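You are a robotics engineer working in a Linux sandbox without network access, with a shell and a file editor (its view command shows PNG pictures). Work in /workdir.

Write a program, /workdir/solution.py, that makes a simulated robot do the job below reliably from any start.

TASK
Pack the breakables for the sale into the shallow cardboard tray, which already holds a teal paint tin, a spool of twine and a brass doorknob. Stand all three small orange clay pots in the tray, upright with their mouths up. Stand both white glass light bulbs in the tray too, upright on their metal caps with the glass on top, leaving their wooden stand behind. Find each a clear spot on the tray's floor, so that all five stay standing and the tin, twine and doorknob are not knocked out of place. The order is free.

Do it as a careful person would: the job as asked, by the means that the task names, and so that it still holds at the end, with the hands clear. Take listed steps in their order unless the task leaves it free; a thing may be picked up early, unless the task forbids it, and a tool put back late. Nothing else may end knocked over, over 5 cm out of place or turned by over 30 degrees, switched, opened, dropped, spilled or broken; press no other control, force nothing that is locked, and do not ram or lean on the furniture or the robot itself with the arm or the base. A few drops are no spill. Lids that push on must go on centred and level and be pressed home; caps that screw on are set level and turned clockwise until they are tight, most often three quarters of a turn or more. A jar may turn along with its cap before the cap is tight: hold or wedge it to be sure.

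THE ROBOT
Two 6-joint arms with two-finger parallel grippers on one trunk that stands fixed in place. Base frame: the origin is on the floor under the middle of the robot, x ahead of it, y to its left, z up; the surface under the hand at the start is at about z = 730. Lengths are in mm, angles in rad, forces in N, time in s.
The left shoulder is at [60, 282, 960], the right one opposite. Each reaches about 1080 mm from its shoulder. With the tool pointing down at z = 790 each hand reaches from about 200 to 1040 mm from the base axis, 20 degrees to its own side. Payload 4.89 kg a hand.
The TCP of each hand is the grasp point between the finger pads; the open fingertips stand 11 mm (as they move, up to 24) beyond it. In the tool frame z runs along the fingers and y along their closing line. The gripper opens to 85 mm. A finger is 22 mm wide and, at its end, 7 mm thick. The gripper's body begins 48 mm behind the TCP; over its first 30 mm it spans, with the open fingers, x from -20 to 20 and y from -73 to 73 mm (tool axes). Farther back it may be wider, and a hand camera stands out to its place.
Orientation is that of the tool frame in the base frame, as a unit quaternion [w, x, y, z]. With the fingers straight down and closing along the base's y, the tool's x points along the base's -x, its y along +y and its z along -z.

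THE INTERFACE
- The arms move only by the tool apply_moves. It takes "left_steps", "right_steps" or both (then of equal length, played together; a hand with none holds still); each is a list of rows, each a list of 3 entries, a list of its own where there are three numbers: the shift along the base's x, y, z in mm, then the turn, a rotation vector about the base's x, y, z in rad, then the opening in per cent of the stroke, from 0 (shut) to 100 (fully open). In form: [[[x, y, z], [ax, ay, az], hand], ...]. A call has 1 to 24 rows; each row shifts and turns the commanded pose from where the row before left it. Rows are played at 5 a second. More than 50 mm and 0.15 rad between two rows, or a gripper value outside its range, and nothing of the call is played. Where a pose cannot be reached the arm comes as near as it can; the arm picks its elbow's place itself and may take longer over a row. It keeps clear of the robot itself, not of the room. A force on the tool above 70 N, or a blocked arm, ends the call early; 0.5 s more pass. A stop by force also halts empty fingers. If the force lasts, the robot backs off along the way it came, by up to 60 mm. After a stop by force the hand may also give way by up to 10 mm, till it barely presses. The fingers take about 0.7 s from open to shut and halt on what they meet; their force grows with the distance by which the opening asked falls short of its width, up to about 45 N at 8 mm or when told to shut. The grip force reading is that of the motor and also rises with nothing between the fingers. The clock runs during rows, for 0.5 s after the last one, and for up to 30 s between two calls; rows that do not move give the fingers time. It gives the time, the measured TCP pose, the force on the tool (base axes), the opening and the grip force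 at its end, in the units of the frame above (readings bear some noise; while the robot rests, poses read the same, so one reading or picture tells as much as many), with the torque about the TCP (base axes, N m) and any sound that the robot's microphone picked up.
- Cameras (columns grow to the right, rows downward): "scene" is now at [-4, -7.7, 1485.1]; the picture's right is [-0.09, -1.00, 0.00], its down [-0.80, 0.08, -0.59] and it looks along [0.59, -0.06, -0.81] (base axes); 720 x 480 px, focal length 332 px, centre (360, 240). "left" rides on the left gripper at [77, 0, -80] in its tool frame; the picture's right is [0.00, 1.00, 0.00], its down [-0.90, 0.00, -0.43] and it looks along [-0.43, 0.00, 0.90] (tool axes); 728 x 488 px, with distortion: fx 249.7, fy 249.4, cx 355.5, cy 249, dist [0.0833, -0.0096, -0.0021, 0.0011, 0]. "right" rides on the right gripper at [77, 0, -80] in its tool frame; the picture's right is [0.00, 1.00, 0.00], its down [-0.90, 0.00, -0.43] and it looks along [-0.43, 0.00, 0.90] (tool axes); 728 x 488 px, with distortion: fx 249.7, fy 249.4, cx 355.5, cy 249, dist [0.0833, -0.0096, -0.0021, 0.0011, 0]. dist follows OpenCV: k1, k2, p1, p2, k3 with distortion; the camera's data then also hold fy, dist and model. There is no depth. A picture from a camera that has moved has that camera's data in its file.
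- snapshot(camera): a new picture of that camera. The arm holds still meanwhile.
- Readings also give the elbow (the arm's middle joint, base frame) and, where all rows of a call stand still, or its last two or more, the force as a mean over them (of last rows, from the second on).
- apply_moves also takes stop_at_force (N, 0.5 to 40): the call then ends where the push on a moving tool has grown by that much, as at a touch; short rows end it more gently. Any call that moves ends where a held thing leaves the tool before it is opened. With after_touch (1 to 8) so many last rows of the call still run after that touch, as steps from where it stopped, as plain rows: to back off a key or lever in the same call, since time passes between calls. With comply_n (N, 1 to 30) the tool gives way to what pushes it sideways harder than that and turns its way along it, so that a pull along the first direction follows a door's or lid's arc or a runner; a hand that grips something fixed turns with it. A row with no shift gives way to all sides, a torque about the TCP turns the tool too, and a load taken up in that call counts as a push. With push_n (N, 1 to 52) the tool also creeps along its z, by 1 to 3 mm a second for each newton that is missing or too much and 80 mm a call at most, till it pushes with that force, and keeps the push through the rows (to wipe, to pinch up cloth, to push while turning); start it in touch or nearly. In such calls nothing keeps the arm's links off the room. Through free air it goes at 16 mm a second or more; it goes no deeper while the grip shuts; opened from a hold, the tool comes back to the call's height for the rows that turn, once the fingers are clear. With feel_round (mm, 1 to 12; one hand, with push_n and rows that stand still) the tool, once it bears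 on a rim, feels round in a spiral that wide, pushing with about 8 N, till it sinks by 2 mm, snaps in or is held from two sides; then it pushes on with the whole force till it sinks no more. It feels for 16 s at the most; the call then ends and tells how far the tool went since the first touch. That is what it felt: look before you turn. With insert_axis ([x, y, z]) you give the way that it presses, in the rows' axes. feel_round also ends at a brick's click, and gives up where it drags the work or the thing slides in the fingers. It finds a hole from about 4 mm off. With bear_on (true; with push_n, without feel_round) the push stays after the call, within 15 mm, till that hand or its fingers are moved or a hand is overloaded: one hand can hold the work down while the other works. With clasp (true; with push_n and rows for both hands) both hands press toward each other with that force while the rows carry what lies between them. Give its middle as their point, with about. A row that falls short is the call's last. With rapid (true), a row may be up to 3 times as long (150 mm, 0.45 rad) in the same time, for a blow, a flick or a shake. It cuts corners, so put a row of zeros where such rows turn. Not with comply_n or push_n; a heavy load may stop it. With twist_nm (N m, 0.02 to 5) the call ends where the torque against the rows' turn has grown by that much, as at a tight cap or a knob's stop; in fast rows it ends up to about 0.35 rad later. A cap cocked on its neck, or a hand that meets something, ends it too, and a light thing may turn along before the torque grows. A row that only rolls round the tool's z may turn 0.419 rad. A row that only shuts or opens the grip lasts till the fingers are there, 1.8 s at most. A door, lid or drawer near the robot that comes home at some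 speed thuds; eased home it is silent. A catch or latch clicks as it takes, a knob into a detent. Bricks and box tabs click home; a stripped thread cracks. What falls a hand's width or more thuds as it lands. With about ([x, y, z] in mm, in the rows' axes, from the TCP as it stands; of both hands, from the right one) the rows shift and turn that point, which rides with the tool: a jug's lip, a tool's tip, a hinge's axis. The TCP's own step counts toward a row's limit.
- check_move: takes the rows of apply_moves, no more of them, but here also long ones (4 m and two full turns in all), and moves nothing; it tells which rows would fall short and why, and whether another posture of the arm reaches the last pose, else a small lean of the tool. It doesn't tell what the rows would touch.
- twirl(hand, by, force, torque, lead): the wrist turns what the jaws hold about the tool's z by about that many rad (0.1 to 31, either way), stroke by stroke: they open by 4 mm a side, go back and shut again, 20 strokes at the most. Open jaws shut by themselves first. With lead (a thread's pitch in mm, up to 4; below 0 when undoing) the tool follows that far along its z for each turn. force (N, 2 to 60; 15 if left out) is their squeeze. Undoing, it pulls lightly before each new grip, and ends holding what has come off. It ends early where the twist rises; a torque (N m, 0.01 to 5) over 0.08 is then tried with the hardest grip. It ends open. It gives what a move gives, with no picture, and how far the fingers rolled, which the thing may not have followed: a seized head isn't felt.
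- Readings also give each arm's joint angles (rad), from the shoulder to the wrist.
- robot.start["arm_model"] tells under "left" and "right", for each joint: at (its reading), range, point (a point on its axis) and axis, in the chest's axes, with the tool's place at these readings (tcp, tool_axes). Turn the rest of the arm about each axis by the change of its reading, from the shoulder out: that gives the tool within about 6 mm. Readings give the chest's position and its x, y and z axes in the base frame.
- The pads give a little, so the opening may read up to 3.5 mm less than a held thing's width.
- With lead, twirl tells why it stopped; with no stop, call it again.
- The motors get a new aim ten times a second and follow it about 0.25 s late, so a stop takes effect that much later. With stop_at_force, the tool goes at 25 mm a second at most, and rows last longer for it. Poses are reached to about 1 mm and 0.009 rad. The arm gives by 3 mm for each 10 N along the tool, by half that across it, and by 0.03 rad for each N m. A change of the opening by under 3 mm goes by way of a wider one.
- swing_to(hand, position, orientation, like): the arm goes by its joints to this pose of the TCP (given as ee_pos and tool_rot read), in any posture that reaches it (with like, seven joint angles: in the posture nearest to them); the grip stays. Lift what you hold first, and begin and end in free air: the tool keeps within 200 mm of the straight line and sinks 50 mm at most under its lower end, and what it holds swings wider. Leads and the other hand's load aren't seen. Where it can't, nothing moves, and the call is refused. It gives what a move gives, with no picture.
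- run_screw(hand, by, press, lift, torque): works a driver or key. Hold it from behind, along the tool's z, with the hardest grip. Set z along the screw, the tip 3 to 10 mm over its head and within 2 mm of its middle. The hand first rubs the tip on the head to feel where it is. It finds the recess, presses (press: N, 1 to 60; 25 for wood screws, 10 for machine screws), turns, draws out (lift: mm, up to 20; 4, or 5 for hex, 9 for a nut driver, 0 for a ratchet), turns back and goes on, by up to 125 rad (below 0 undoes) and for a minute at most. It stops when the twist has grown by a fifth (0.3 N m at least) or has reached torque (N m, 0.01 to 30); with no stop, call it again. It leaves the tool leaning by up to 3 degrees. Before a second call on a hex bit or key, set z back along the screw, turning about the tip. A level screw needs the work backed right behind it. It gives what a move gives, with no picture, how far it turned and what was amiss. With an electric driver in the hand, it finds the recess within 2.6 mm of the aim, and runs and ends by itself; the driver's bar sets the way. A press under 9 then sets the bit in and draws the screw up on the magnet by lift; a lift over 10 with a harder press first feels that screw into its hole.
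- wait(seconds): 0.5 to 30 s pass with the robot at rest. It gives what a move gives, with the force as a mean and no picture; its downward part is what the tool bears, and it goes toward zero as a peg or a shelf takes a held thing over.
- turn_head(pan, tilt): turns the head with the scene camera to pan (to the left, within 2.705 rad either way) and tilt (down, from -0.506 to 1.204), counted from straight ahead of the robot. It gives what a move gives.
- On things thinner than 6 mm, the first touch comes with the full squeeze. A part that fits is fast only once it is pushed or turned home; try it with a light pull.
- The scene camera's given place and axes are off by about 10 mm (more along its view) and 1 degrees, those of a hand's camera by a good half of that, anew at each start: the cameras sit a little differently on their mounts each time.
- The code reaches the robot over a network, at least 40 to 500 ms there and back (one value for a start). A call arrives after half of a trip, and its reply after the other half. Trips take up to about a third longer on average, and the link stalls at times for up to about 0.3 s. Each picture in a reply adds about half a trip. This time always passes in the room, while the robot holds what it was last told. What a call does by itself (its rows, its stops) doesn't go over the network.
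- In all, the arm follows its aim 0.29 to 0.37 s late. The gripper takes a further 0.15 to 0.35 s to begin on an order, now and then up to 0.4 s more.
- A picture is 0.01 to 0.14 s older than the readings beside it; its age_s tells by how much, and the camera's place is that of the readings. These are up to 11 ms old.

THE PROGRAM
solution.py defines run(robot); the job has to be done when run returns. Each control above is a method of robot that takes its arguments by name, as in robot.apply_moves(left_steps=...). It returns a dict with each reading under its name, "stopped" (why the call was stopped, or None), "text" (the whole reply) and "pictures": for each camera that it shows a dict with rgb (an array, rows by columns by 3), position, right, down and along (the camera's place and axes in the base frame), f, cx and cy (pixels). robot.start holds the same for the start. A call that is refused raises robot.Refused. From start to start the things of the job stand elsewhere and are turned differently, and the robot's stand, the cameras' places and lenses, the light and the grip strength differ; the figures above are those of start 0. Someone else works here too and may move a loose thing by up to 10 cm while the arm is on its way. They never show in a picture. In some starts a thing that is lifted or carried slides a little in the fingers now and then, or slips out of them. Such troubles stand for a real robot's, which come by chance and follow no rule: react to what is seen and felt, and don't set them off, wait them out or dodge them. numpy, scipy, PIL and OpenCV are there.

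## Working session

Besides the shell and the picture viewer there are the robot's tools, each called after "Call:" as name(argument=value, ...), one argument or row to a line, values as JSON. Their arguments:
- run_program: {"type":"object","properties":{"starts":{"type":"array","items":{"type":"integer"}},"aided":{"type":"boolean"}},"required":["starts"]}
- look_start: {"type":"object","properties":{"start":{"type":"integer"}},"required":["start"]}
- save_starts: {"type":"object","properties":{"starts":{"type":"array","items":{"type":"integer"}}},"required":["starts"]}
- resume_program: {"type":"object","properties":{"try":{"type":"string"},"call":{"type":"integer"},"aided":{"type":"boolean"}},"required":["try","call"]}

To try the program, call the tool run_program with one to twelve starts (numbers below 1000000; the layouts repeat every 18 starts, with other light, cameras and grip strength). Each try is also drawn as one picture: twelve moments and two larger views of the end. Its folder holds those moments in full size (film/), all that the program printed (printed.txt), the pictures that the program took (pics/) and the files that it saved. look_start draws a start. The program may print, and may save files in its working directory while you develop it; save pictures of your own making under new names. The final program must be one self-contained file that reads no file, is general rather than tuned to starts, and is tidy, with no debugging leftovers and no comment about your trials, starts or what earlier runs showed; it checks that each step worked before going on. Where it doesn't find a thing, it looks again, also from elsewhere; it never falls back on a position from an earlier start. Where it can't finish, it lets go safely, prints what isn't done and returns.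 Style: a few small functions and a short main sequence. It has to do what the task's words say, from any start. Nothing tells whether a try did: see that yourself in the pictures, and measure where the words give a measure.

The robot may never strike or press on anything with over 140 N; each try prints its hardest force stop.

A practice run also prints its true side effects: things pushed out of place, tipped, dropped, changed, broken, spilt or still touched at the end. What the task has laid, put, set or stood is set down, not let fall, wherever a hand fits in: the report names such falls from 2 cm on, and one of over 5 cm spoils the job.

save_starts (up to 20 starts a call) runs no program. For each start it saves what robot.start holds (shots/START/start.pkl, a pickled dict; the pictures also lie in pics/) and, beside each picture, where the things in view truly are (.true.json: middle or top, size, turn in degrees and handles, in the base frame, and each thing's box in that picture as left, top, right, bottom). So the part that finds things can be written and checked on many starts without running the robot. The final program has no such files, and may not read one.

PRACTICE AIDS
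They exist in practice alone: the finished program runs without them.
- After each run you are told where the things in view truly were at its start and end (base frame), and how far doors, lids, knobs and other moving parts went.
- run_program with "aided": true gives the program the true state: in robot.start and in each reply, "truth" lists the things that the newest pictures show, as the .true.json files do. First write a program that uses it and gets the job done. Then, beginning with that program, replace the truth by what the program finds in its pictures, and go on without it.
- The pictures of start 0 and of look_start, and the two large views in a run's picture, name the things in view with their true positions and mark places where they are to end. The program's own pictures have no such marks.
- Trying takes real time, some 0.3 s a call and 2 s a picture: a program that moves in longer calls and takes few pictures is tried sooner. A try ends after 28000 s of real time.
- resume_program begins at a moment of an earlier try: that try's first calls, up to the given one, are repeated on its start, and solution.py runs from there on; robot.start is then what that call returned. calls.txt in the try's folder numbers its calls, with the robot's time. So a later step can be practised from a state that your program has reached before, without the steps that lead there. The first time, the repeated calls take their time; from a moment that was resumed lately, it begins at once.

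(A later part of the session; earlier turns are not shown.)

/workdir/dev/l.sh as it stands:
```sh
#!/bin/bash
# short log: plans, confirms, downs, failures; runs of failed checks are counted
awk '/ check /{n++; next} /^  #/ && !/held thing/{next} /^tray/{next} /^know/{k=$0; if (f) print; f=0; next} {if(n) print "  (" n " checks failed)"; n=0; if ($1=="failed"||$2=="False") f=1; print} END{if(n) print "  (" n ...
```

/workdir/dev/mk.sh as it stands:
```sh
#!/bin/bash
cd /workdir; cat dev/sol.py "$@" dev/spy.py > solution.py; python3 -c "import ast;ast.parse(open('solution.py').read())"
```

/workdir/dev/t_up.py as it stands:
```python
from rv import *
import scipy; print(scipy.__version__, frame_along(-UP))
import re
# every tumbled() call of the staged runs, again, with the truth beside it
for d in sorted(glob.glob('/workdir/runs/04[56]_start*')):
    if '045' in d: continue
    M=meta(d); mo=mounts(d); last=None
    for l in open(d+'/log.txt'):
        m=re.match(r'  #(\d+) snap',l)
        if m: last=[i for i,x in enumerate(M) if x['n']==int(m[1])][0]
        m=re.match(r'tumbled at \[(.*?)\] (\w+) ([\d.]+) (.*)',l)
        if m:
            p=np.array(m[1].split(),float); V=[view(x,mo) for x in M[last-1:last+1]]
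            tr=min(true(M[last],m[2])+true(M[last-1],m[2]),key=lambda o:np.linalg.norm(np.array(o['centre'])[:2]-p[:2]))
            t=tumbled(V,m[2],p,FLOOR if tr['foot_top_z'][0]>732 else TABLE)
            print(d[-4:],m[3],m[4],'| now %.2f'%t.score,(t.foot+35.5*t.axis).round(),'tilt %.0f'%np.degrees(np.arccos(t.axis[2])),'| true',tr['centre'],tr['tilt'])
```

```bash
cd /workdir/dev && sed -i 's/tr=min(true(M\[last\],m\[2\])+true(M\[last-1\],m\[2\]),key/tr=min(true(M[last],m[2])+true(M[last-1],m[2])+[dict(centre=[0,0,0],tilt=None,foot_top_z=[730])],key/' t_up.py && python t_up.py | tail -n +14
cd /workdir; cat > dev/x_cases.py <<'E'

CASES = [(2,"pot","in","side"),(1,"pot","in","side"),(2,"pot","in","side"),(1,"pot","in","side"),(2,"pot","wall","side"),(0,"pot","wall","down")]
E
dev/mk.sh dev/x_cases.py dev/x_stage.py
```

```text
7005 0.94 [ 519. -326.  756.] tilt 82 [-0.99  0.02  0.14] | now 0.94 [ 484. -325.  761.] tilt 82 | true [485.0, -325.0, 761.0] 82
7005 0.95 [ 535. -278.  804.] tilt 179 [-0.02 -0.01 -1.  ] | now 0.94 [ 534. -279.  766.] tilt 180 | true [0, 0, 0] None
7005 0.93 [ 500. -503.  756.] tilt 82 [-0.71  0.69  0.14] | now 0.93 [ 475. -478.  761.] tilt 82 | true [476.0, -478.0, 761.0] 82
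7008 0.95 [587. 307. 756.] tilt 82 [-0.99 -0.02  0.14] | now 0.95 [552. 307. 761.] tilt 82 | true [551.0, 307.0, 761.0] 82
7008 0.95 [587. 306. 756.] tilt 82 [-0.99 -0.02  0.14] | now 0.95 [551. 305. 761.] tilt 82 | true [551.0, 306.0, 761.0] 82
7009 0.95 [574. 434. 756.] tilt 82 [-0.99  0.01  0.14] | now 0.95 [539. 434. 761.] tilt 82 | true [539.0, 435.0, 762.0] 79
7009 0.87 [493.  70. 815.] tilt 175 [ 0.01  0.09 -1.  ] | now 0.81 [494.  78. 770.] tilt 180 | true [494.0, 76.0, 769.0] 180
7009 0.83 [497.  78. 811.] tilt 177 [-0.05  0.   -1.  ] | now 0.79 [494.  78. 770.] tilt 180 | true [494.0, 76.0, 769.0] 180
7009 0.82 [495.  76. 809.] tilt 179 [-0.02  0.01 -1.  ] | now 0.78 [494.  78. 770.] tilt 180 | true [494.0, 76.0, 769.0] 180
7009 0.95 [547. 244. 756.] tilt 82 [-0.99  0.03  0.14] | now 0.95 [512. 245. 761.] tilt 82 | true [512.0, 245.0, 761.0] 82
7010 0.93 [ 444. -532.  756.] tilt 82 [-0.68  0.72  0.14] | now 0.94 [ 420. -506.  761.] tilt 82 | true [419.0, -506.0, 762.0] 79
7010 0.95 [ 486. -214.  683.] tilt 16 [ 0.14 -0.23  0.96] | now 0.94 [ 495. -229.  766.] tilt 180 | true [0, 0, 0] None
```

Call:
run_program(
  starts=[7000,7001,7002,7003,7008,7009,7010],
  aided=true,
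)

```text
start 7000: the program ran to its end; ended at 382 s after 226 calls; force stops 0; side effects: none; picture: runs/047_start7000/film.png
truly, at the start (base frame, mm): clay pot middle [456.0, -432.0, 765.0], turned -106.0 degrees; cob tray top [575.0, -50.0, 734.0], turned -90.0 degrees; clay pot middle [461.0, 240.0, 765.0], turned 144.0 degrees; clay pot middle [597.0, 496.0, 765.0], turned -81.0 degrees; light bulb middle [1000.0, 70.0, 788.0], turned -90.0 degrees; light bulb middle [1000.0, -10.0, 788.0], turned -90.0 degrees; enamel tin middle [643.0, -175.0, 783.0], turned 180.0 degrees; twine spool middle [500.0, -185.0, 764.0], turned 180.0 degrees; brass doorknob middle [567.0, -190.0, 764.0], turned 180.0 degrees; cob tray middle [575.0, -50.0, 757.0], turned -90.0 degrees; right screw middle [820.0, 275.0, 806.0], slid to 0.0 (shut 0.0, open 24.0); sale ticket middle [750.0, 120.0, 731.0], turned -92.0 degrees; chair leg middle [725.0, -390.0, 750.0], turned -90.0 degrees; left screw middle [820.0, 385.0, 806.0], slid to 0.0 (shut 0.0, open 24.0); screw block middle [820.0, 330.0, 760.0], turned -90.0 degrees; long screwdriver middle [759.0, -61.0, 742.0], turned -85.0 degrees
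truly, at the end (base frame, mm): clay pot middle [565.0, -108.0, 769.0], turned -6.0 degrees; cob tray top [575.0, -50.0, 734.0], turned -90.0 degrees; clay pot middle [535.0, 76.0, 769.0], turned 99.0 degrees; clay pot middle [514.0, -22.0, 769.0], turned 23.0 degrees; light bulb middle [634.0, 66.0, 784.0], turned -85.0 degrees; light bulb middle [632.0, -26.0, 784.0], turned -80.0 degrees; enamel tin middle [643.0, -175.0, 783.0], turned 180.0 degrees; twine spool middle [500.0, -185.0, 764.0], turned 180.0 degrees; brass doorknob middle [567.0, -190.0, 764.0], turned 180.0 degrees; chair leg middle [725.0, -390.0, 750.0], turned -90.0 degrees; sold stamp middle [740.0, 620.0, 769.0], turned -100.0 degrees; earth strap middle [770.0, -600.0, 737.0], turned -95.0 degrees; chair rail middle [810.0, -391.0, 742.0], turned 176.0 degrees
truly, parts that move: right screw slides from 0 (shut) to 24 (open) mm: 0 at the start, 0 to 0 on the way, 0 at the end; left screw slides from 0 (shut) to 24 (open) mm: 0 at the start, 0 to 0 on the way, 0 at the end; cash box lock turns from 0 (shut) to 90 (open) degrees: 0 at the start, 0 to 0 on the way, 0 at the end; cash box handle turns from 0 (shut) to 90 (open) degrees: -0 at the start, -0 to -0 on the way, -0 at the end; driver trigger slides from 0 (shut) to 4 (open) mm: -0 at the start, -0 to -0 on the way, -0 at the end; cell tester probe slides from 0 (shut) to 22 (open) mm: -0 at the start, -0 to -0 on the way, -0 at the end; bulb tester test key slides from 0 (shut) to 4 (open) mm: -0 at the start, -0 to -0 on the way, -0 at the end; spring scale pan slides from 0 (shut) to 24 (open) mm: 0.1 at the start, 0.1 to 0.1 on the way, 0.1 at the end
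STAGE (2, 'pot', 'in', 'side')
Done: 3 of 3 pots seen standing in the tray.
Done: 2 of 2 bulbs seen standing in the tray.
cpu 31

start 7001: the program ran to its end; ended at 442 s after 258 calls; force stops 0; side effects: none; picture: runs/047_start7001/film.png
truly, at the start (base frame, mm): clay pot middle [535.0, -263.0, 765.0], turned -85.0 degrees; cob tray top [525.0, 0.0, 734.0], turned -90.0 degrees; clay pot middle [399.0, 355.0, 765.0], turned 180.0 degrees; clay pot middle [688.0, 553.0, 765.0], turned 16.0 degrees; light bulb middle [950.0, 120.0, 788.0], turned -90.0 degrees; light bulb middle [950.0, 40.0, 788.0], turned -90.0 degrees; enamel tin middle [593.0, -125.0, 783.0], turned 180.0 degrees; twine spool middle [450.0, -135.0, 764.0], turned 180.0 degrees; brass doorknob middle [517.0, -140.0, 764.0], turned 180.0 degrees; left screw middle [770.0, 435.0, 806.0], slid to 0.0 (shut 0.0, open 24.0); right screw middle [770.0, 325.0, 806.0], slid to 0.0 (shut 0.0, open 24.0); cob tray middle [525.0, 0.0, 757.0], turned -90.0 degrees; screw block middle [770.0, 380.0, 760.0], turned -90.0 degrees; chair leg middle [675.0, -340.0, 750.0], turned -90.0 degrees; long screwdriver middle [709.0, -11.0, 742.0], turned -85.0 degrees; chair rail middle [760.0, -341.0, 742.0], turned 176.0 degrees
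truly, at the end (base frame, mm): clay pot middle [518.0, -59.0, 769.0], turned -75.0 degrees; cob tray top [525.0, 0.0, 734.0], turned -90.0 degrees; clay pot middle [490.0, 118.0, 769.0], turned 141.0 degrees; clay pot middle [466.0, 24.0, 769.0], turned -54.0 degrees; light bulb middle [588.0, 103.0, 784.0], turned -81.0 degrees; light bulb middle [587.0, 14.0, 784.0], turned -120.0 degrees; enamel tin middle [593.0, -125.0, 783.0], turned 180.0 degrees; twine spool middle [450.0, -135.0, 764.0], turned 180.0 degrees; brass doorknob middle [517.0, -140.0, 764.0], turned 180.0 degrees; chair leg middle [675.0, -340.0, 750.0], turned -90.0 degrees; left screw middle [770.0, 435.0, 806.0], slid to 0.0 (shut 0.0, open 24.0); earth strap middle [720.0, -550.0, 737.0], turned -95.0 degrees; sold stamp middle [690.0, 670.0, 769.0], turned -100.0 degrees; right screw middle [770.0, 325.0, 806.0], slid to 0.0 (shut 0.0, open 24.0); screw block middle [770.0, 380.0, 760.0], turned -90.0 degrees; chair rail middle [760.0, -341.0, 742.0], turned 176.0 degrees
truly, parts that move: left screw slides from 0 (shut) to 24 (open) mm: 0 at the start, 0 to 0 on the way, 0 at the end; right screw slides from 0 (shut) to 24 (open) mm: 0 at the start, 0 to 0 on the way, 0 at the end; spring scale pan slides from 0 (shut) to 24 (open) mm: 0.1 at the start, 0.1 to 0.1 on the way, 0.1 at the end; cash box lock turns from 0 (shut) to 90 (open) degrees: 0 at the start, 0 to 0 on the way, 0 at the end; cell tester probe slides from 0 (shut) to 22 (open) mm: -0 at the start, -0 to -0 on the way, -0 at the end; bulb tester test key slides from 0 (shut) to 4 (open) mm: -0 at the start, -0 to -0 on the way, -0 at the end
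STAGE (1, 'pot', 'in', 'side')
Done: 3 of 3 pots seen standing in the tray.
Done: 2 of 2 bulbs seen standing in the tray.
cpu 36

start 7002: the program ran to its end; ended at 482 s after 268 calls; force stops 0; side effects: none; picture: runs/047_start7002/film.png
truly, at the start (base frame, mm): clay pot middle [402.0, -361.0, 765.0], turned -80.0 degrees; cob tray top [475.0, -50.0, 734.0], turned -90.0 degrees; clay pot middle [359.0, 392.0, 765.0], turned -117.0 degrees; clay pot middle [538.0, 389.0, 765.0], turned 6.0 degrees; light bulb middle [900.0, 70.0, 788.0], turned -90.0 degrees; light bulb middle [900.0, -10.0, 788.0], turned -90.0 degrees; enamel tin middle [543.0, -175.0, 783.0], turned 180.0 degrees; twine spool middle [400.0, -185.0, 764.0], turned 180.0 degrees; brass doorknob middle [467.0, -190.0, 764.0], turned 180.0 degrees; right screw middle [720.0, 275.0, 806.0], slid to 0.0 (shut 0.0, open 24.0); left screw middle [720.0, 385.0, 806.0], slid to 0.0 (shut 0.0, open 24.0); screw block middle [720.0, 330.0, 760.0], turned -90.0 degrees; torch battery middle [894.0, 300.0, 760.0], turned -84.0 degrees; torch battery middle [896.0, 235.0, 760.0], turned -115.0 degrees; sale ticket middle [650.0, 120.0, 731.0], turned -92.0 degrees; torch battery middle [897.0, 170.0, 760.0], turned -61.0 degrees
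truly, at the end (base frame, mm): clay pot middle [467.0, -112.0, 769.0], turned 10.0 degrees; cob tray top [475.0, -50.0, 734.0], turned -90.0 degrees; clay pot middle [422.0, -27.0, 769.0], turned -163.0 degrees; clay pot middle [442.0, 70.0, 769.0], turned -54.0 degrees; light bulb middle [540.0, 51.0, 784.0], turned -80.0 degrees; light bulb middle [535.0, -38.0, 784.0], turned -60.0 degrees; enamel tin middle [543.0, -175.0, 783.0], turned 180.0 degrees; twine spool middle [400.0, -185.0, 764.0], turned 180.0 degrees; brass doorknob middle [467.0, -190.0, 764.0], turned 180.0 degrees; chair leg middle [625.0, -390.0, 750.0], turned -90.0 degrees; left screw middle [720.0, 385.0, 806.0], slid to 0.0 (shut 0.0, open 24.0); sold stamp middle [640.0, 620.0, 769.0], turned -100.0 degrees; cash box key middle [674.0, 710.0, 838.0], turned 180.0 degrees; cash box lock middle [674.0, 710.0, 820.0], turned to 0.0 degrees (shut 0.0, open 90.0); earth strap middle [670.0, -600.0, 737.0], turned -95.0 degrees; chair rail middle [710.0, -391.0, 742.0], turned 176.0 degrees
truly, parts that move: right screw slides from 0 (shut) to 24 (open) mm: 0 at the start, 0 to 0 on the way, 0 at the end; left screw slides from 0 (shut) to 24 (open) mm: 0 at the start, 0 to 0 on the way, 0 at the end; spring scale pan slides from 0 (shut) to 24 (open) mm: 0.1 at the start, 0.1 to 0.1 on the way, 0.1 at the end; cash box lock turns from 0 (shut) to 90 (open) degrees: 0 at the start, 0 to 0 on the way, 0 at the end; cell tester probe slides from 0 (shut) to 22 (open) mm: -0 at the start, -0 to -0 on the way, -0 at the end; bulb tester test key slides from 0 (shut) to 4 (open) mm: -0 at the start, -0 to -0 on the way, -0 at the end
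STAGE (2, 'pot', 'in', 'side')
Done: 3 of 3 pots seen standing in the tray.
Done: 2 of 2 bulbs seen standing in the tray.
cpu 36

start 7003: the program ran to its end; ended at 454 s after 275 calls; force stops 0; side effects: none; picture: runs/047_start7003/film.png
truly, at the start (base frame, mm): clay pot middle [477.0, -471.0, 765.0], turned 106.0 degrees; cob tray top [475.0, -100.0, 734.0], turned -90.0 degrees; clay pot middle [353.0, 204.0, 765.0], turned -102.0 degrees; clay pot middle [563.0, 187.0, 765.0], turned 176.0 degrees; light bulb middle [900.0, 20.0, 788.0], turned -90.0 degrees; light bulb middle [900.0, -60.0, 788.0], turned -90.0 degrees; enamel tin middle [543.0, -225.0, 783.0], turned 180.0 degrees; twine spool middle [400.0, -235.0, 764.0], turned -180.0 degrees; brass doorknob middle [467.0, -240.0, 764.0], turned -180.0 degrees; right screw middle [720.0, 225.0, 806.0], slid to 0.0 (shut 0.0, open 24.0); left screw middle [720.0, 335.0, 806.0], slid to 0.0 (shut 0.0, open 24.0); screw block middle [720.0, 280.0, 760.0], turned -90.0 degrees; chair leg middle [625.0, -440.0, 750.0], turned -90.0 degrees; sale ticket middle [650.0, 70.0, 731.0], turned -92.0 degrees; chair rail middle [710.0, -441.0, 742.0], turned 176.0 degrees; torch battery middle [894.0, 250.0, 760.0], turned -84.0 degrees
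truly, at the end (base frame, mm): clay pot middle [467.0, -161.0, 769.0], turned -154.0 degrees; cob tray top [475.0, -100.0, 734.0], turned -90.0 degrees; clay pot middle [416.0, -79.0, 769.0], turned -110.0 degrees; clay pot middle [438.0, 19.0, 769.0], turned 146.0 degrees; light bulb middle [538.0, 8.0, 784.0], turned -91.0 degrees; light bulb middle [533.0, -88.0, 784.0], turned -80.0 degrees; enamel tin middle [543.0, -225.0, 783.0], turned -180.0 degrees; twine spool middle [400.0, -235.0, 764.0], turned -180.0 degrees; brass doorknob middle [467.0, -240.0, 764.0], turned -180.0 degrees; chair leg middle [625.0, -440.0, 750.0], turned -90.0 degrees; cash box key middle [674.0, 660.0, 838.0], turned 180.0 degrees; sold stamp middle [640.0, 570.0, 769.0], turned -100.0 degrees; cash box lock middle [674.0, 660.0, 820.0], turned to 0.0 degrees (shut 0.0, open 90.0); left screw middle [720.0, 335.0, 806.0], slid to 0.0 (shut 0.0, open 24.0); chair rail middle [710.0, -441.0, 742.0], turned 176.0 degrees; earth strap middle [670.0, -650.0, 737.0], turned -95.0 degrees
truly, parts that move: right screw slides from 0 (shut) to 24 (open) mm: 0 at the start, 0 to 0 on the way, 0 at the end; left screw slides from 0 (shut) to 24 (open) mm: 0 at the start, 0 to 0 on the way, 0 at the end; cash box lock turns from 0 (shut) to 90 (open) degrees: 0 at the start, 0 to 0 on the way, 0 at the end; spring scale pan slides from 0 (shut) to 24 (open) mm: 0.1 at the start, 0.1 to 0.1 on the way, 0.1 at the end; cell tester probe slides from 0 (shut) to 22 (open) mm: -0 at the start, -0 to -0 on the way, -0 at the end; bulb tester test key slides from 0 (shut) to 4 (open) mm: -0 at the start, -0 to -0 on the way, -0 at the end
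STAGE (2, 'pot', 'wall', 'side')
Done: 3 of 3 pots seen standing in the tray.
Done: 2 of 2 bulbs seen standing in the tray.
cpu 32

start 7008: the program ran to its end; ended at 443 s after 256 calls; force stops 0; side effects: none; picture: runs/047_start7008/film.png
truly, at the start (base frame, mm): clay pot middle [580.0, -553.0, 765.0], turned -42.0 degrees; cob tray top [525.0, -100.0, 734.0], turned -90.0 degrees; clay pot middle [508.0, 155.0, 765.0], turned 36.0 degrees; clay pot middle [658.0, 472.0, 765.0], turned 173.0 degrees; light bulb middle [950.0, 20.0, 788.0], turned -90.0 degrees; light bulb middle [950.0, -60.0, 788.0], turned -90.0 degrees; enamel tin middle [593.0, -225.0, 783.0], turned 180.0 degrees; twine spool middle [450.0, -235.0, 764.0], turned 180.0 degrees; brass doorknob middle [517.0, -240.0, 764.0], turned 180.0 degrees; cob tray middle [525.0, -100.0, 757.0], turned -90.0 degrees; right screw middle [770.0, 225.0, 806.0], slid to 0.0 (shut 0.0, open 24.0); left screw middle [770.0, 335.0, 806.0], slid to 0.0 (shut 0.0, open 24.0); long screwdriver middle [709.0, -111.0, 742.0], turned -85.0 degrees; screw block middle [770.0, 280.0, 760.0], turned -90.0 degrees; chair leg middle [675.0, -440.0, 750.0], turned -90.0 degrees; sale ticket middle [700.0, 70.0, 731.0], turned -92.0 degrees
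truly, at the end (base frame, mm): clay pot middle [515.0, -159.0, 769.0], turned -2.0 degrees; cob tray top [525.0, -100.0, 734.0], turned -90.0 degrees; clay pot middle [490.0, 20.0, 769.0], turned 10.0 degrees; clay pot middle [466.0, -79.0, 769.0], turned 112.0 degrees; light bulb middle [588.0, 6.0, 784.0], turned -90.0 degrees; light bulb middle [584.0, -86.0, 784.0], turned -80.0 degrees; enamel tin middle [593.0, -225.0, 783.0], turned 180.0 degrees; twine spool middle [450.0, -235.0, 764.0], turned 180.0 degrees; brass doorknob middle [517.0, -240.0, 764.0], turned 180.0 degrees; chair leg middle [675.0, -440.0, 750.0], turned -90.0 degrees; sold stamp middle [690.0, 570.0, 769.0], turned -100.0 degrees; chair rail middle [760.0, -441.0, 742.0], turned 176.0 degrees; earth strap middle [720.0, -650.0, 737.0], turned -95.0 degrees; dead battery box middle [810.0, 490.0, 767.0], turned -90.0 degrees; cash box handle middle [746.0, 750.0, 822.0], turned to -0.0 degrees (shut 0.0, open 90.0); screw block middle [770.0, 280.0, 760.0], turned -90.0 degrees
truly, parts that move: right screw slides from 0 (shut) to 24 (open) mm: 0 at the start, 0 to 0 on the way, 0 at the end; left screw slides from 0 (shut) to 24 (open) mm: 0 at the start, 0 to 0 on the way, 0 at the end; cash box lock turns from 0 (shut) to 90 (open) degrees: 0 at the start, 0 to 0 on the way, 0 at the end; cash box handle turns from 0 (shut) to 90 (open) degrees: -0 at the start, -0 to -0 on the way, -0 at the end; cell tester probe slides from 0 (shut) to 22 (open) mm: -0 at the start, -0 to -0 on the way, -0 at the end; bulb tester test key slides from 0 (shut) to 4 (open) mm: -0 at the start, -0 to -0 on the way, -0 at the end; spring scale pan slides from 0 (shut) to 24 (open) mm: 0.1 at the start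, 0.1 to 0.1 on the way, 0.1 at the end
STAGE (1, 'pot', 'in', 'side')
Done: 3 of 3 pots seen standing in the tray.
Done: 2 of 2 bulbs seen standing in the tray.
cpu 35

start 7009: the program ran to its end; ended at 541 s after 260 calls; force stops 0; side effects: none; picture: runs/047_start7009/film.png
truly, at the start (base frame, mm): clay pot middle [363.0, -564.0, 765.0], turned 91.0 degrees; cob tray top [475.0, -50.0, 734.0], turned -90.0 degrees; clay pot middle [376.0, 358.0, 765.0], turned 146.0 degrees; clay pot middle [543.0, 231.0, 765.0], turned 118.0 degrees; light bulb middle [900.0, 70.0, 788.0], turned -90.0 degrees; light bulb middle [900.0, -10.0, 788.0], turned -90.0 degrees; enamel tin middle [543.0, -175.0, 783.0], turned 180.0 degrees; twine spool middle [400.0, -185.0, 764.0], turned 180.0 degrees; brass doorknob middle [467.0, -190.0, 764.0], turned 180.0 degrees; right screw middle [720.0, 275.0, 806.0], slid to 0.0 (shut 0.0, open 24.0); sale ticket middle [650.0, 120.0, 731.0], turned -92.0 degrees; screw block middle [720.0, 330.0, 760.0], turned -90.0 degrees; left screw middle [720.0, 385.0, 806.0], slid to 0.0 (shut 0.0, open 24.0); cob tray middle [475.0, -50.0, 757.0], turned -90.0 degrees; long screwdriver middle [659.0, -61.0, 742.0], turned -85.0 degrees; chair leg middle [625.0, -390.0, 750.0], turned -90.0 degrees
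truly, at the end (base frame, mm): clay pot middle [465.0, -111.0, 769.0], turned -149.0 degrees; cob tray top [475.0, -50.0, 734.0], turned -90.0 degrees; clay pot middle [415.0, -22.0, 769.0], turned 107.0 degrees; clay pot middle [435.0, 76.0, 769.0], turned 99.0 degrees; light bulb middle [536.0, 60.0, 784.0], turned -80.0 degrees; light bulb middle [532.0, -32.0, 784.0], turned -70.0 degrees; enamel tin middle [543.0, -175.0, 783.0], turned 180.0 degrees; twine spool middle [400.0, -185.0, 764.0], turned 180.0 degrees; brass doorknob middle [467.0, -190.0, 764.0], turned 180.0 degrees; chair leg middle [625.0, -390.0, 750.0], turned -90.0 degrees; left screw middle [720.0, 385.0, 806.0], slid to 0.0 (shut 0.0, open 24.0); sold stamp middle [640.0, 620.0, 769.0], turned -100.0 degrees; cash box key middle [674.0, 710.0, 838.0], turned 180.0 degrees; cash box lock middle [674.0, 710.0, 820.0], turned to 0.0 degrees (shut 0.0, open 90.0); earth strap middle [670.0, -600.0, 737.0], turned -95.0 degrees; chair rail middle [710.0, -391.0, 742.0], turned 176.0 degrees
truly, parts that move: right screw slides from 0 (shut) to 24 (open) mm: 0 at the start, 0 to 0 on the way, 0 at the end; left screw slides from 0 (shut) to 24 (open) mm: 0 at the start, 0 to 0 on the way, 0 at the end; cash box lock turns from 0 (shut) to 90 (open) degrees: 0 at the start, 0 to 0 on the way, 0 at the end; spring scale pan slides from 0 (shut) to 24 (open) mm: 0.1 at the start, 0.1 to 0.1 on the way, 0.1 at the end; cell tester probe slides from 0 (shut) to 22 (open) mm: -0 at the start, -0 to -0 on the way, -0 at the end; bulb tester test key slides from 0 (shut) to 4 (open) mm: -0 at the start, -0 to -0 on the way, -0 at the end
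STAGE (1, 'pot', 'in', 'side')
Done: 3 of 3 pots seen standing in the tray.
Done: 2 of 2 bulbs seen standing in the tray.
cpu 37

start 7010: the program ran to its end; ended at 555 s after 442 calls; force stops 0; side effects: none; picture: runs/047_start7010/film.png
truly, at the start (base frame, mm): clay pot middle [527.0, -375.0, 765.0], turned 78.0 degrees; cob tray top [475.0, 0.0, 734.0], turned -90.0 degrees; clay pot middle [407.0, 389.0, 765.0], turned 27.0 degrees; clay pot middle [480.0, 522.0, 765.0], turned -24.0 degrees; light bulb middle [900.0, 120.0, 788.0], turned -90.0 degrees; light bulb middle [900.0, 40.0, 788.0], turned -90.0 degrees; enamel tin middle [543.0, -125.0, 783.0], turned 180.0 degrees; twine spool middle [400.0, -135.0, 764.0], turned 180.0 degrees; brass doorknob middle [467.0, -140.0, 764.0], turned 180.0 degrees; right screw middle [720.0, 325.0, 806.0], slid to 0.0 (shut 0.0, open 24.0); left screw middle [720.0, 435.0, 806.0], slid to 0.0 (shut 0.0, open 24.0); chair leg middle [625.0, -340.0, 750.0], turned -90.0 degrees; long screwdriver middle [659.0, -11.0, 742.0], turned -85.0 degrees; screw block middle [720.0, 380.0, 760.0], turned -90.0 degrees; chair rail middle [710.0, -341.0, 742.0], turned 176.0 degrees; cob tray middle [475.0, 0.0, 757.0], turned -90.0 degrees
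truly, at the end (base frame, mm): clay pot middle [467.0, -59.0, 769.0], turned 167.0 degrees; cob tray top [475.0, 0.0, 734.0], turned -90.0 degrees; clay pot middle [439.0, 122.0, 769.0], turned -34.0 degrees; clay pot middle [415.0, 27.0, 769.0], turned -84.0 degrees; light bulb middle [539.0, 110.0, 784.0], turned -80.0 degrees; light bulb middle [531.0, 18.0, 784.0], turned -130.0 degrees; enamel tin middle [543.0, -125.0, 783.0], turned 180.0 degrees; twine spool middle [400.0, -135.0, 764.0], turned 180.0 degrees; brass doorknob middle [467.0, -140.0, 764.0], turned 180.0 degrees; left screw middle [720.0, 435.0, 806.0], slid to 0.0 (shut 0.0, open 24.0); chair leg middle [625.0, -340.0, 750.0], turned -90.0 degrees; earth strap middle [670.0, -550.0, 737.0], turned -95.0 degrees; right screw middle [720.0, 325.0, 806.0], slid to 0.0 (shut 0.0, open 24.0); sold stamp middle [640.0, 670.0, 769.0], turned -100.0 degrees; screw block middle [720.0, 380.0, 760.0], turned -90.0 degrees; chair rail middle [710.0, -341.0, 742.0], turned 176.0 degrees
truly, parts that move: right screw slides from 0 (shut) to 24 (open) mm: 0 at the start, 0 to 0 on the way, 0 at the end; left screw slides from 0 (shut) to 24 (open) mm: 0 at the start, 0 to 0 on the way, 0 at the end; cash box lock turns from 0 (shut) to 90 (open) degrees: 0 at the start, 0 to 0 on the way, 0 at the end; cell tester probe slides from 0 (shut) to 22 (open) mm: -0 at the start, -0 to -0 on the way, -0 at the end; bulb tester test key slides from 0 (shut) to 4 (open) mm: -0 at the start, -0 to -0 on the way, -0 at the end; spring scale pan slides from 0 (shut) to 24 (open) mm: 0.1 at the start, 0.1 to 0.1 on the way, 0.1 at the end
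STAGE (0, 'pot', 'wall', 'down')
Done: 3 of 3 pots seen standing in the tray.
Done: 2 of 2 bulbs seen standing in the tray.
cpu 40
```

```bash
cd /workdir && for s in 7000 7001 7002 7003 7008 7009 7010; do echo "== $s"; dev/l.sh runs/047_start$s 170 | awk '/STAGE goal/{on=1} /plan .* bulb/{on=0} on' | grep -v '^know' | head -15; done
```

```text
== 7000
STAGE goal pot 0.00 [591 6 760] tilt 82 [-0.44 -0.89 0.14]
confirm 0.01 [ 0 -15 0]
failed pick [585 287 822.9] 85.1
tumbled at [655 226 775] pot 0.93 [658 187 756] tilt 82 [-0.08 0.99 0.14]
STAGE over
plan left pot (0, 0, 58) gc 0.0 [653 244 764] zyx [-78 -52 -9] c1.4 -> [514 -22 792] zyx [-40 30 -0] c-3.9 pot 0.00 [514 -22 734]
confirm 0.77 [0.5 1.5 0 ]
down True [-0.47 0.16 2.5 ] 75.6
== 7001
STAGE goal pot 0.00 [501 47 760] tilt 82 [-0.97 -0.21 0.14]
confirm 0.71 [2 0.5 0 ]
down True [-0.38 0.32 3.33] 73.7
STAGE over
tumbled at [458 44 775] pot 0.95 [495 52 760] tilt 82 [-0.97 -0.19 0.14]
bare (array([540.01, 328 , 730 ]), np.float64(156.0))
 (1 checks failed)
plan left pot (0, 0, 38) gc 16.4 [458 45 765] zyx [12 0 -9] c-6.3 -> [547 328 761] zyx [-0 0 -0] c-8.0 pot 0.00 [585 328 756] tilt 82 [-0.99 0 0.14]
confirm 0.80 [0.5 0.5 0 ]
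down True [ 0.46 -1.9 2.51] 68.5
tumbled at [547 330 775] pot 0.93 [583 330 756] tilt 82 [-0.99 0.02 0.14]
plan left pot (0, 0, 58) gc 3.5999999999999996 [526 331 764] zyx [ -0 -34 -2] c-9.6 -> [488 121 792] zyx [-60 48 0] c-4.5 pot 0.00 [488 121 734]
confirm 0.72 [2.5 0.5 0 ]
down True [ 1.35 -1.8 -2.5 ] 73.7
plan left pot (0, 0, 58) gc 0.0 [688 553 788] zyx [ 20 -30 0] c-9.7 -> [465 23 792] zyx [-50 -30 -0] c-4.0 pot 0.00 [465 23 734]
== 7002
STAGE goal pot 0.00 [493 10 760] tilt 82 [ 0.16 -0.98 0.14]
confirm 0.96 [2.5 0.5 0 ]
down True [-0.09 -0.25 3.01] 68.5
STAGE over
tumbled at [514 -31 775] pot 0.88 [503 6 760] tilt 82 [ 0.21 -0.97 0.14]
bare (array([502 , 303.01, 730 ]), np.float64(166.0))
 (4 checks failed)
plan right pot (0, 0, 38) gc 16.4 [511 -30 765] zyx [102 0 2] c-5.5 -> [509 303 761] zyx [-1 0 10] c-5.9 pot 0.00 [547 303 756] tilt 82 [-0.99 0 0.14]
confirm 0.87 [-0.5 0.5 0 ]
down True [ 0.97 -0.61 1.11] 66.5
tumbled at [510 306 775] pot 0.95 [546 307 756] tilt 82 [-0.99 0 0.14]
 (5 checks failed)
plan left pot (0, 0, 58) gc 3.5999999999999996 [488 307 764] zyx [ -0 -34 -0] c-9.4 -> [422 -26 792] zyx [-50 48 0] c2.7 pot 0.00 [422 -26 734]
confirm 0.75 [1.5 1 0 ]
down True [ 0.46 0.07 -0.9 ] 73.3
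== 7003
STAGE goal pot 0.00 [568 149 756] tilt 82 [-0.95 -0.28 0.14]
confirm 0.94 [0.5 0.5 0 ]
down True [1.98 1.14 0.31] 66.3
tumbled at [534 136 775] pot 0.91 [570 147 756] tilt 82 [-0.95 -0.29 0.14]
STAGE over
bare (array([487.99, 335.02, 730 ]), np.float64(159.02201105507376))
 (4 checks failed)
plan left pot (0, 0, 38) gc 16.4 [534 136 761] zyx [17 0 -3] c-0.0 -> [495 335 761] zyx [-0 0 -0] c-8.0 pot 0.00 [533 335 756] tilt 82 [-0.99 0 0.14]
confirm 0.93 [0.5 1 0 ]
down True [-0.62 -1.62 0.61] 67.8
tumbled at [494 333 775] pot 0.93 [533 334 756] tilt 82 [-0.99 0.01 0.14]
 (2 checks failed)
plan left pot (0, 0, 58) gc 3.5999999999999996 [475 334 764] zyx [ -8 -33 11] c-5.7 -> [415 -78 792] zyx [-50 48 0] c2.7 pot 0.00 [415 -78 734]
confirm 0.62 [ 0.5 -0.5 0 ]
down True [ 1.47 -0.53 -1.5 ] 76.4
== 7008
STAGE goal pot 0.00 [558 -59 760] tilt 82 [0.49 0.86 0.14]
confirm 0.73 [1.5 1 0 ]
down True [0.52 0.6 0.93] 73.0
STAGE over
tumbled at [582 -24 775] pot 0.91 [565 -59 760] tilt 82 [0.49 0.86 0.14]
bare (array([542 , 305.99, 730 ]), np.float64(164.0))
 (1 checks failed)
plan left pot (0, 0, 38) gc 16.4 [584 -26 765] zyx [-122 0 20] c-0.0 -> [549 306 761] zyx [-0 0 -0] c-7.9 pot 0.00 [587 306 756] tilt 82 [-0.99 0 0.14]
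confirm 0.91 [-0.5 -1 0 ]
down True [ 0.07 -0.89 2.21] 71.1
tumbled at [545 293 775] pot 0.95 [583 295 756] tilt 82 [-0.99 -0.04 0.14]
plan left pot (0, 0, 58) gc 3.5999999999999996 [525 292 764] zyx [ 0 -34 3] c-9.2 -> [489 21 792] zyx [-60 48 0] c-4.7 pot 0.00 [489 21 734]
confirm 0.70 [2 1 0]
down True [ 0.25 0.87 -0.7 ] 73.8
plan left pot (0, 0, 58) gc 0.0 [657 472 788] zyx [ 10 -30 0] c-9.9 -> [463 -76 792] zyx [-50 -30 -0] c-4.4 pot 0.00 [463 -76 734]
== 7009
STAGE goal pot 0.00 [503 8 760] tilt 82 [-0.67 -0.73 0.14]
confirm 0.92 [1.5 0.5 0 ]
down True [ 0.19 -0.28 -0.39] 69.4
STAGE over
tumbled at [480 -18 775] pot 0.88 [502 5 760] tilt 82 [-0.66 -0.74 0.14]
bare (array([516., 246., 730]), np.float64(127.6401190848708))
plan left pot (0, 0, 38) gc 16.4 [477 -23 765] zyx [ 50 0 -12] c-3.9 -> [523 246 761] zyx [-0 0 -0] c-7.8 pot 0.00 [561 246 756] tilt 82 [-0.99 0 0.14]
confirm 0.82 [-0.5 0.5 0 ]
down True [-0.13 0.3 1.91] 69.8
tumbled at [523 250 775] pot 0.95 [559 250 756] tilt 82 [-0.99 0.05 0.14]
plan left pot (0, 0, 58) gc 3.5999999999999996 [502 253 764] zyx [ -1 -34 -3] c-9.1 -> [439 71 792] zyx [-60 48 0] c-4.6 pot 0.00 [439 71 734]
confirm 0.83 [2 0.5 0 ]
down True [ 0.61 1.31 -0.5 ] 74.4
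plan left pot (0, 0, 58) gc 0.0 [377 358 788] zyx [ 0 30 0] c-9.7 -> [416 -23 792] zyx [-40 30 -0] c-4.9 pot 0.00 [416 -23 734]
confirm 0.96 [-0.5 0.5 0 ]
== 7010
STAGE goal pot 0.00 [ 529 -231 801] tilt 180 [ 0 0 -1]
confirm 0.96 [0 1 0]
down True [ 0.24 -1.13 1.1 ] 68.3
tumbled at [ 529 -232 775] pot 0.92 [ 531 -232 801] tilt 180 [-0 -0 -1]
STAGE over
bare (array([ 472., -416., 730]), np.float64(145.06550244630873))
 (18 checks failed)
plan right pot (0, 0, 38) gc 26.0 [ 531 -232 763] zyx [ 60 -50 0] c-4.7 -> [ 479 -416 761] zyx [-0 48 -0] c-8.8 pot 0.00 [ 517 -416 756] tilt 82 [-0.99 0 0.14]
confirm 0.96 [-1 -1.5 0 ]
down True [-0.13 -0.7 0.31] 69.1
tumbled at [ 483 -413 775] pot 0.96 [ 518 -415 756] tilt 82 [-0.99 0.01 0.14]
 (19 checks failed)
plan left pot (0, 0, 58) gc 3.5999999999999996 [ 461 -414 764] zyx [-165 31 24] c6.4 -> [466 -59 792] zyx [-60 -48 0] c-8.5 pot 0.00 [466 -59 734]
confirm 0.96 [-1.5 -0.5 0 ]
down True [ 0.36 -1.04 -0.8 ] 79.0
```

```bash
cd /workdir; cat > dev/x_cases.py <<'E'

CASES = [(3,"bulb","in","side"),(4,"bulb","in","side"),(3,"bulb","wall","side"),(4,"bulb","free","side"),(4,"bulb","in","side"),(4,"bulb","wall","side")]
E
dev/mk.sh dev/x_cases.py dev/x_stage.py
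```

```text
(no output)
```

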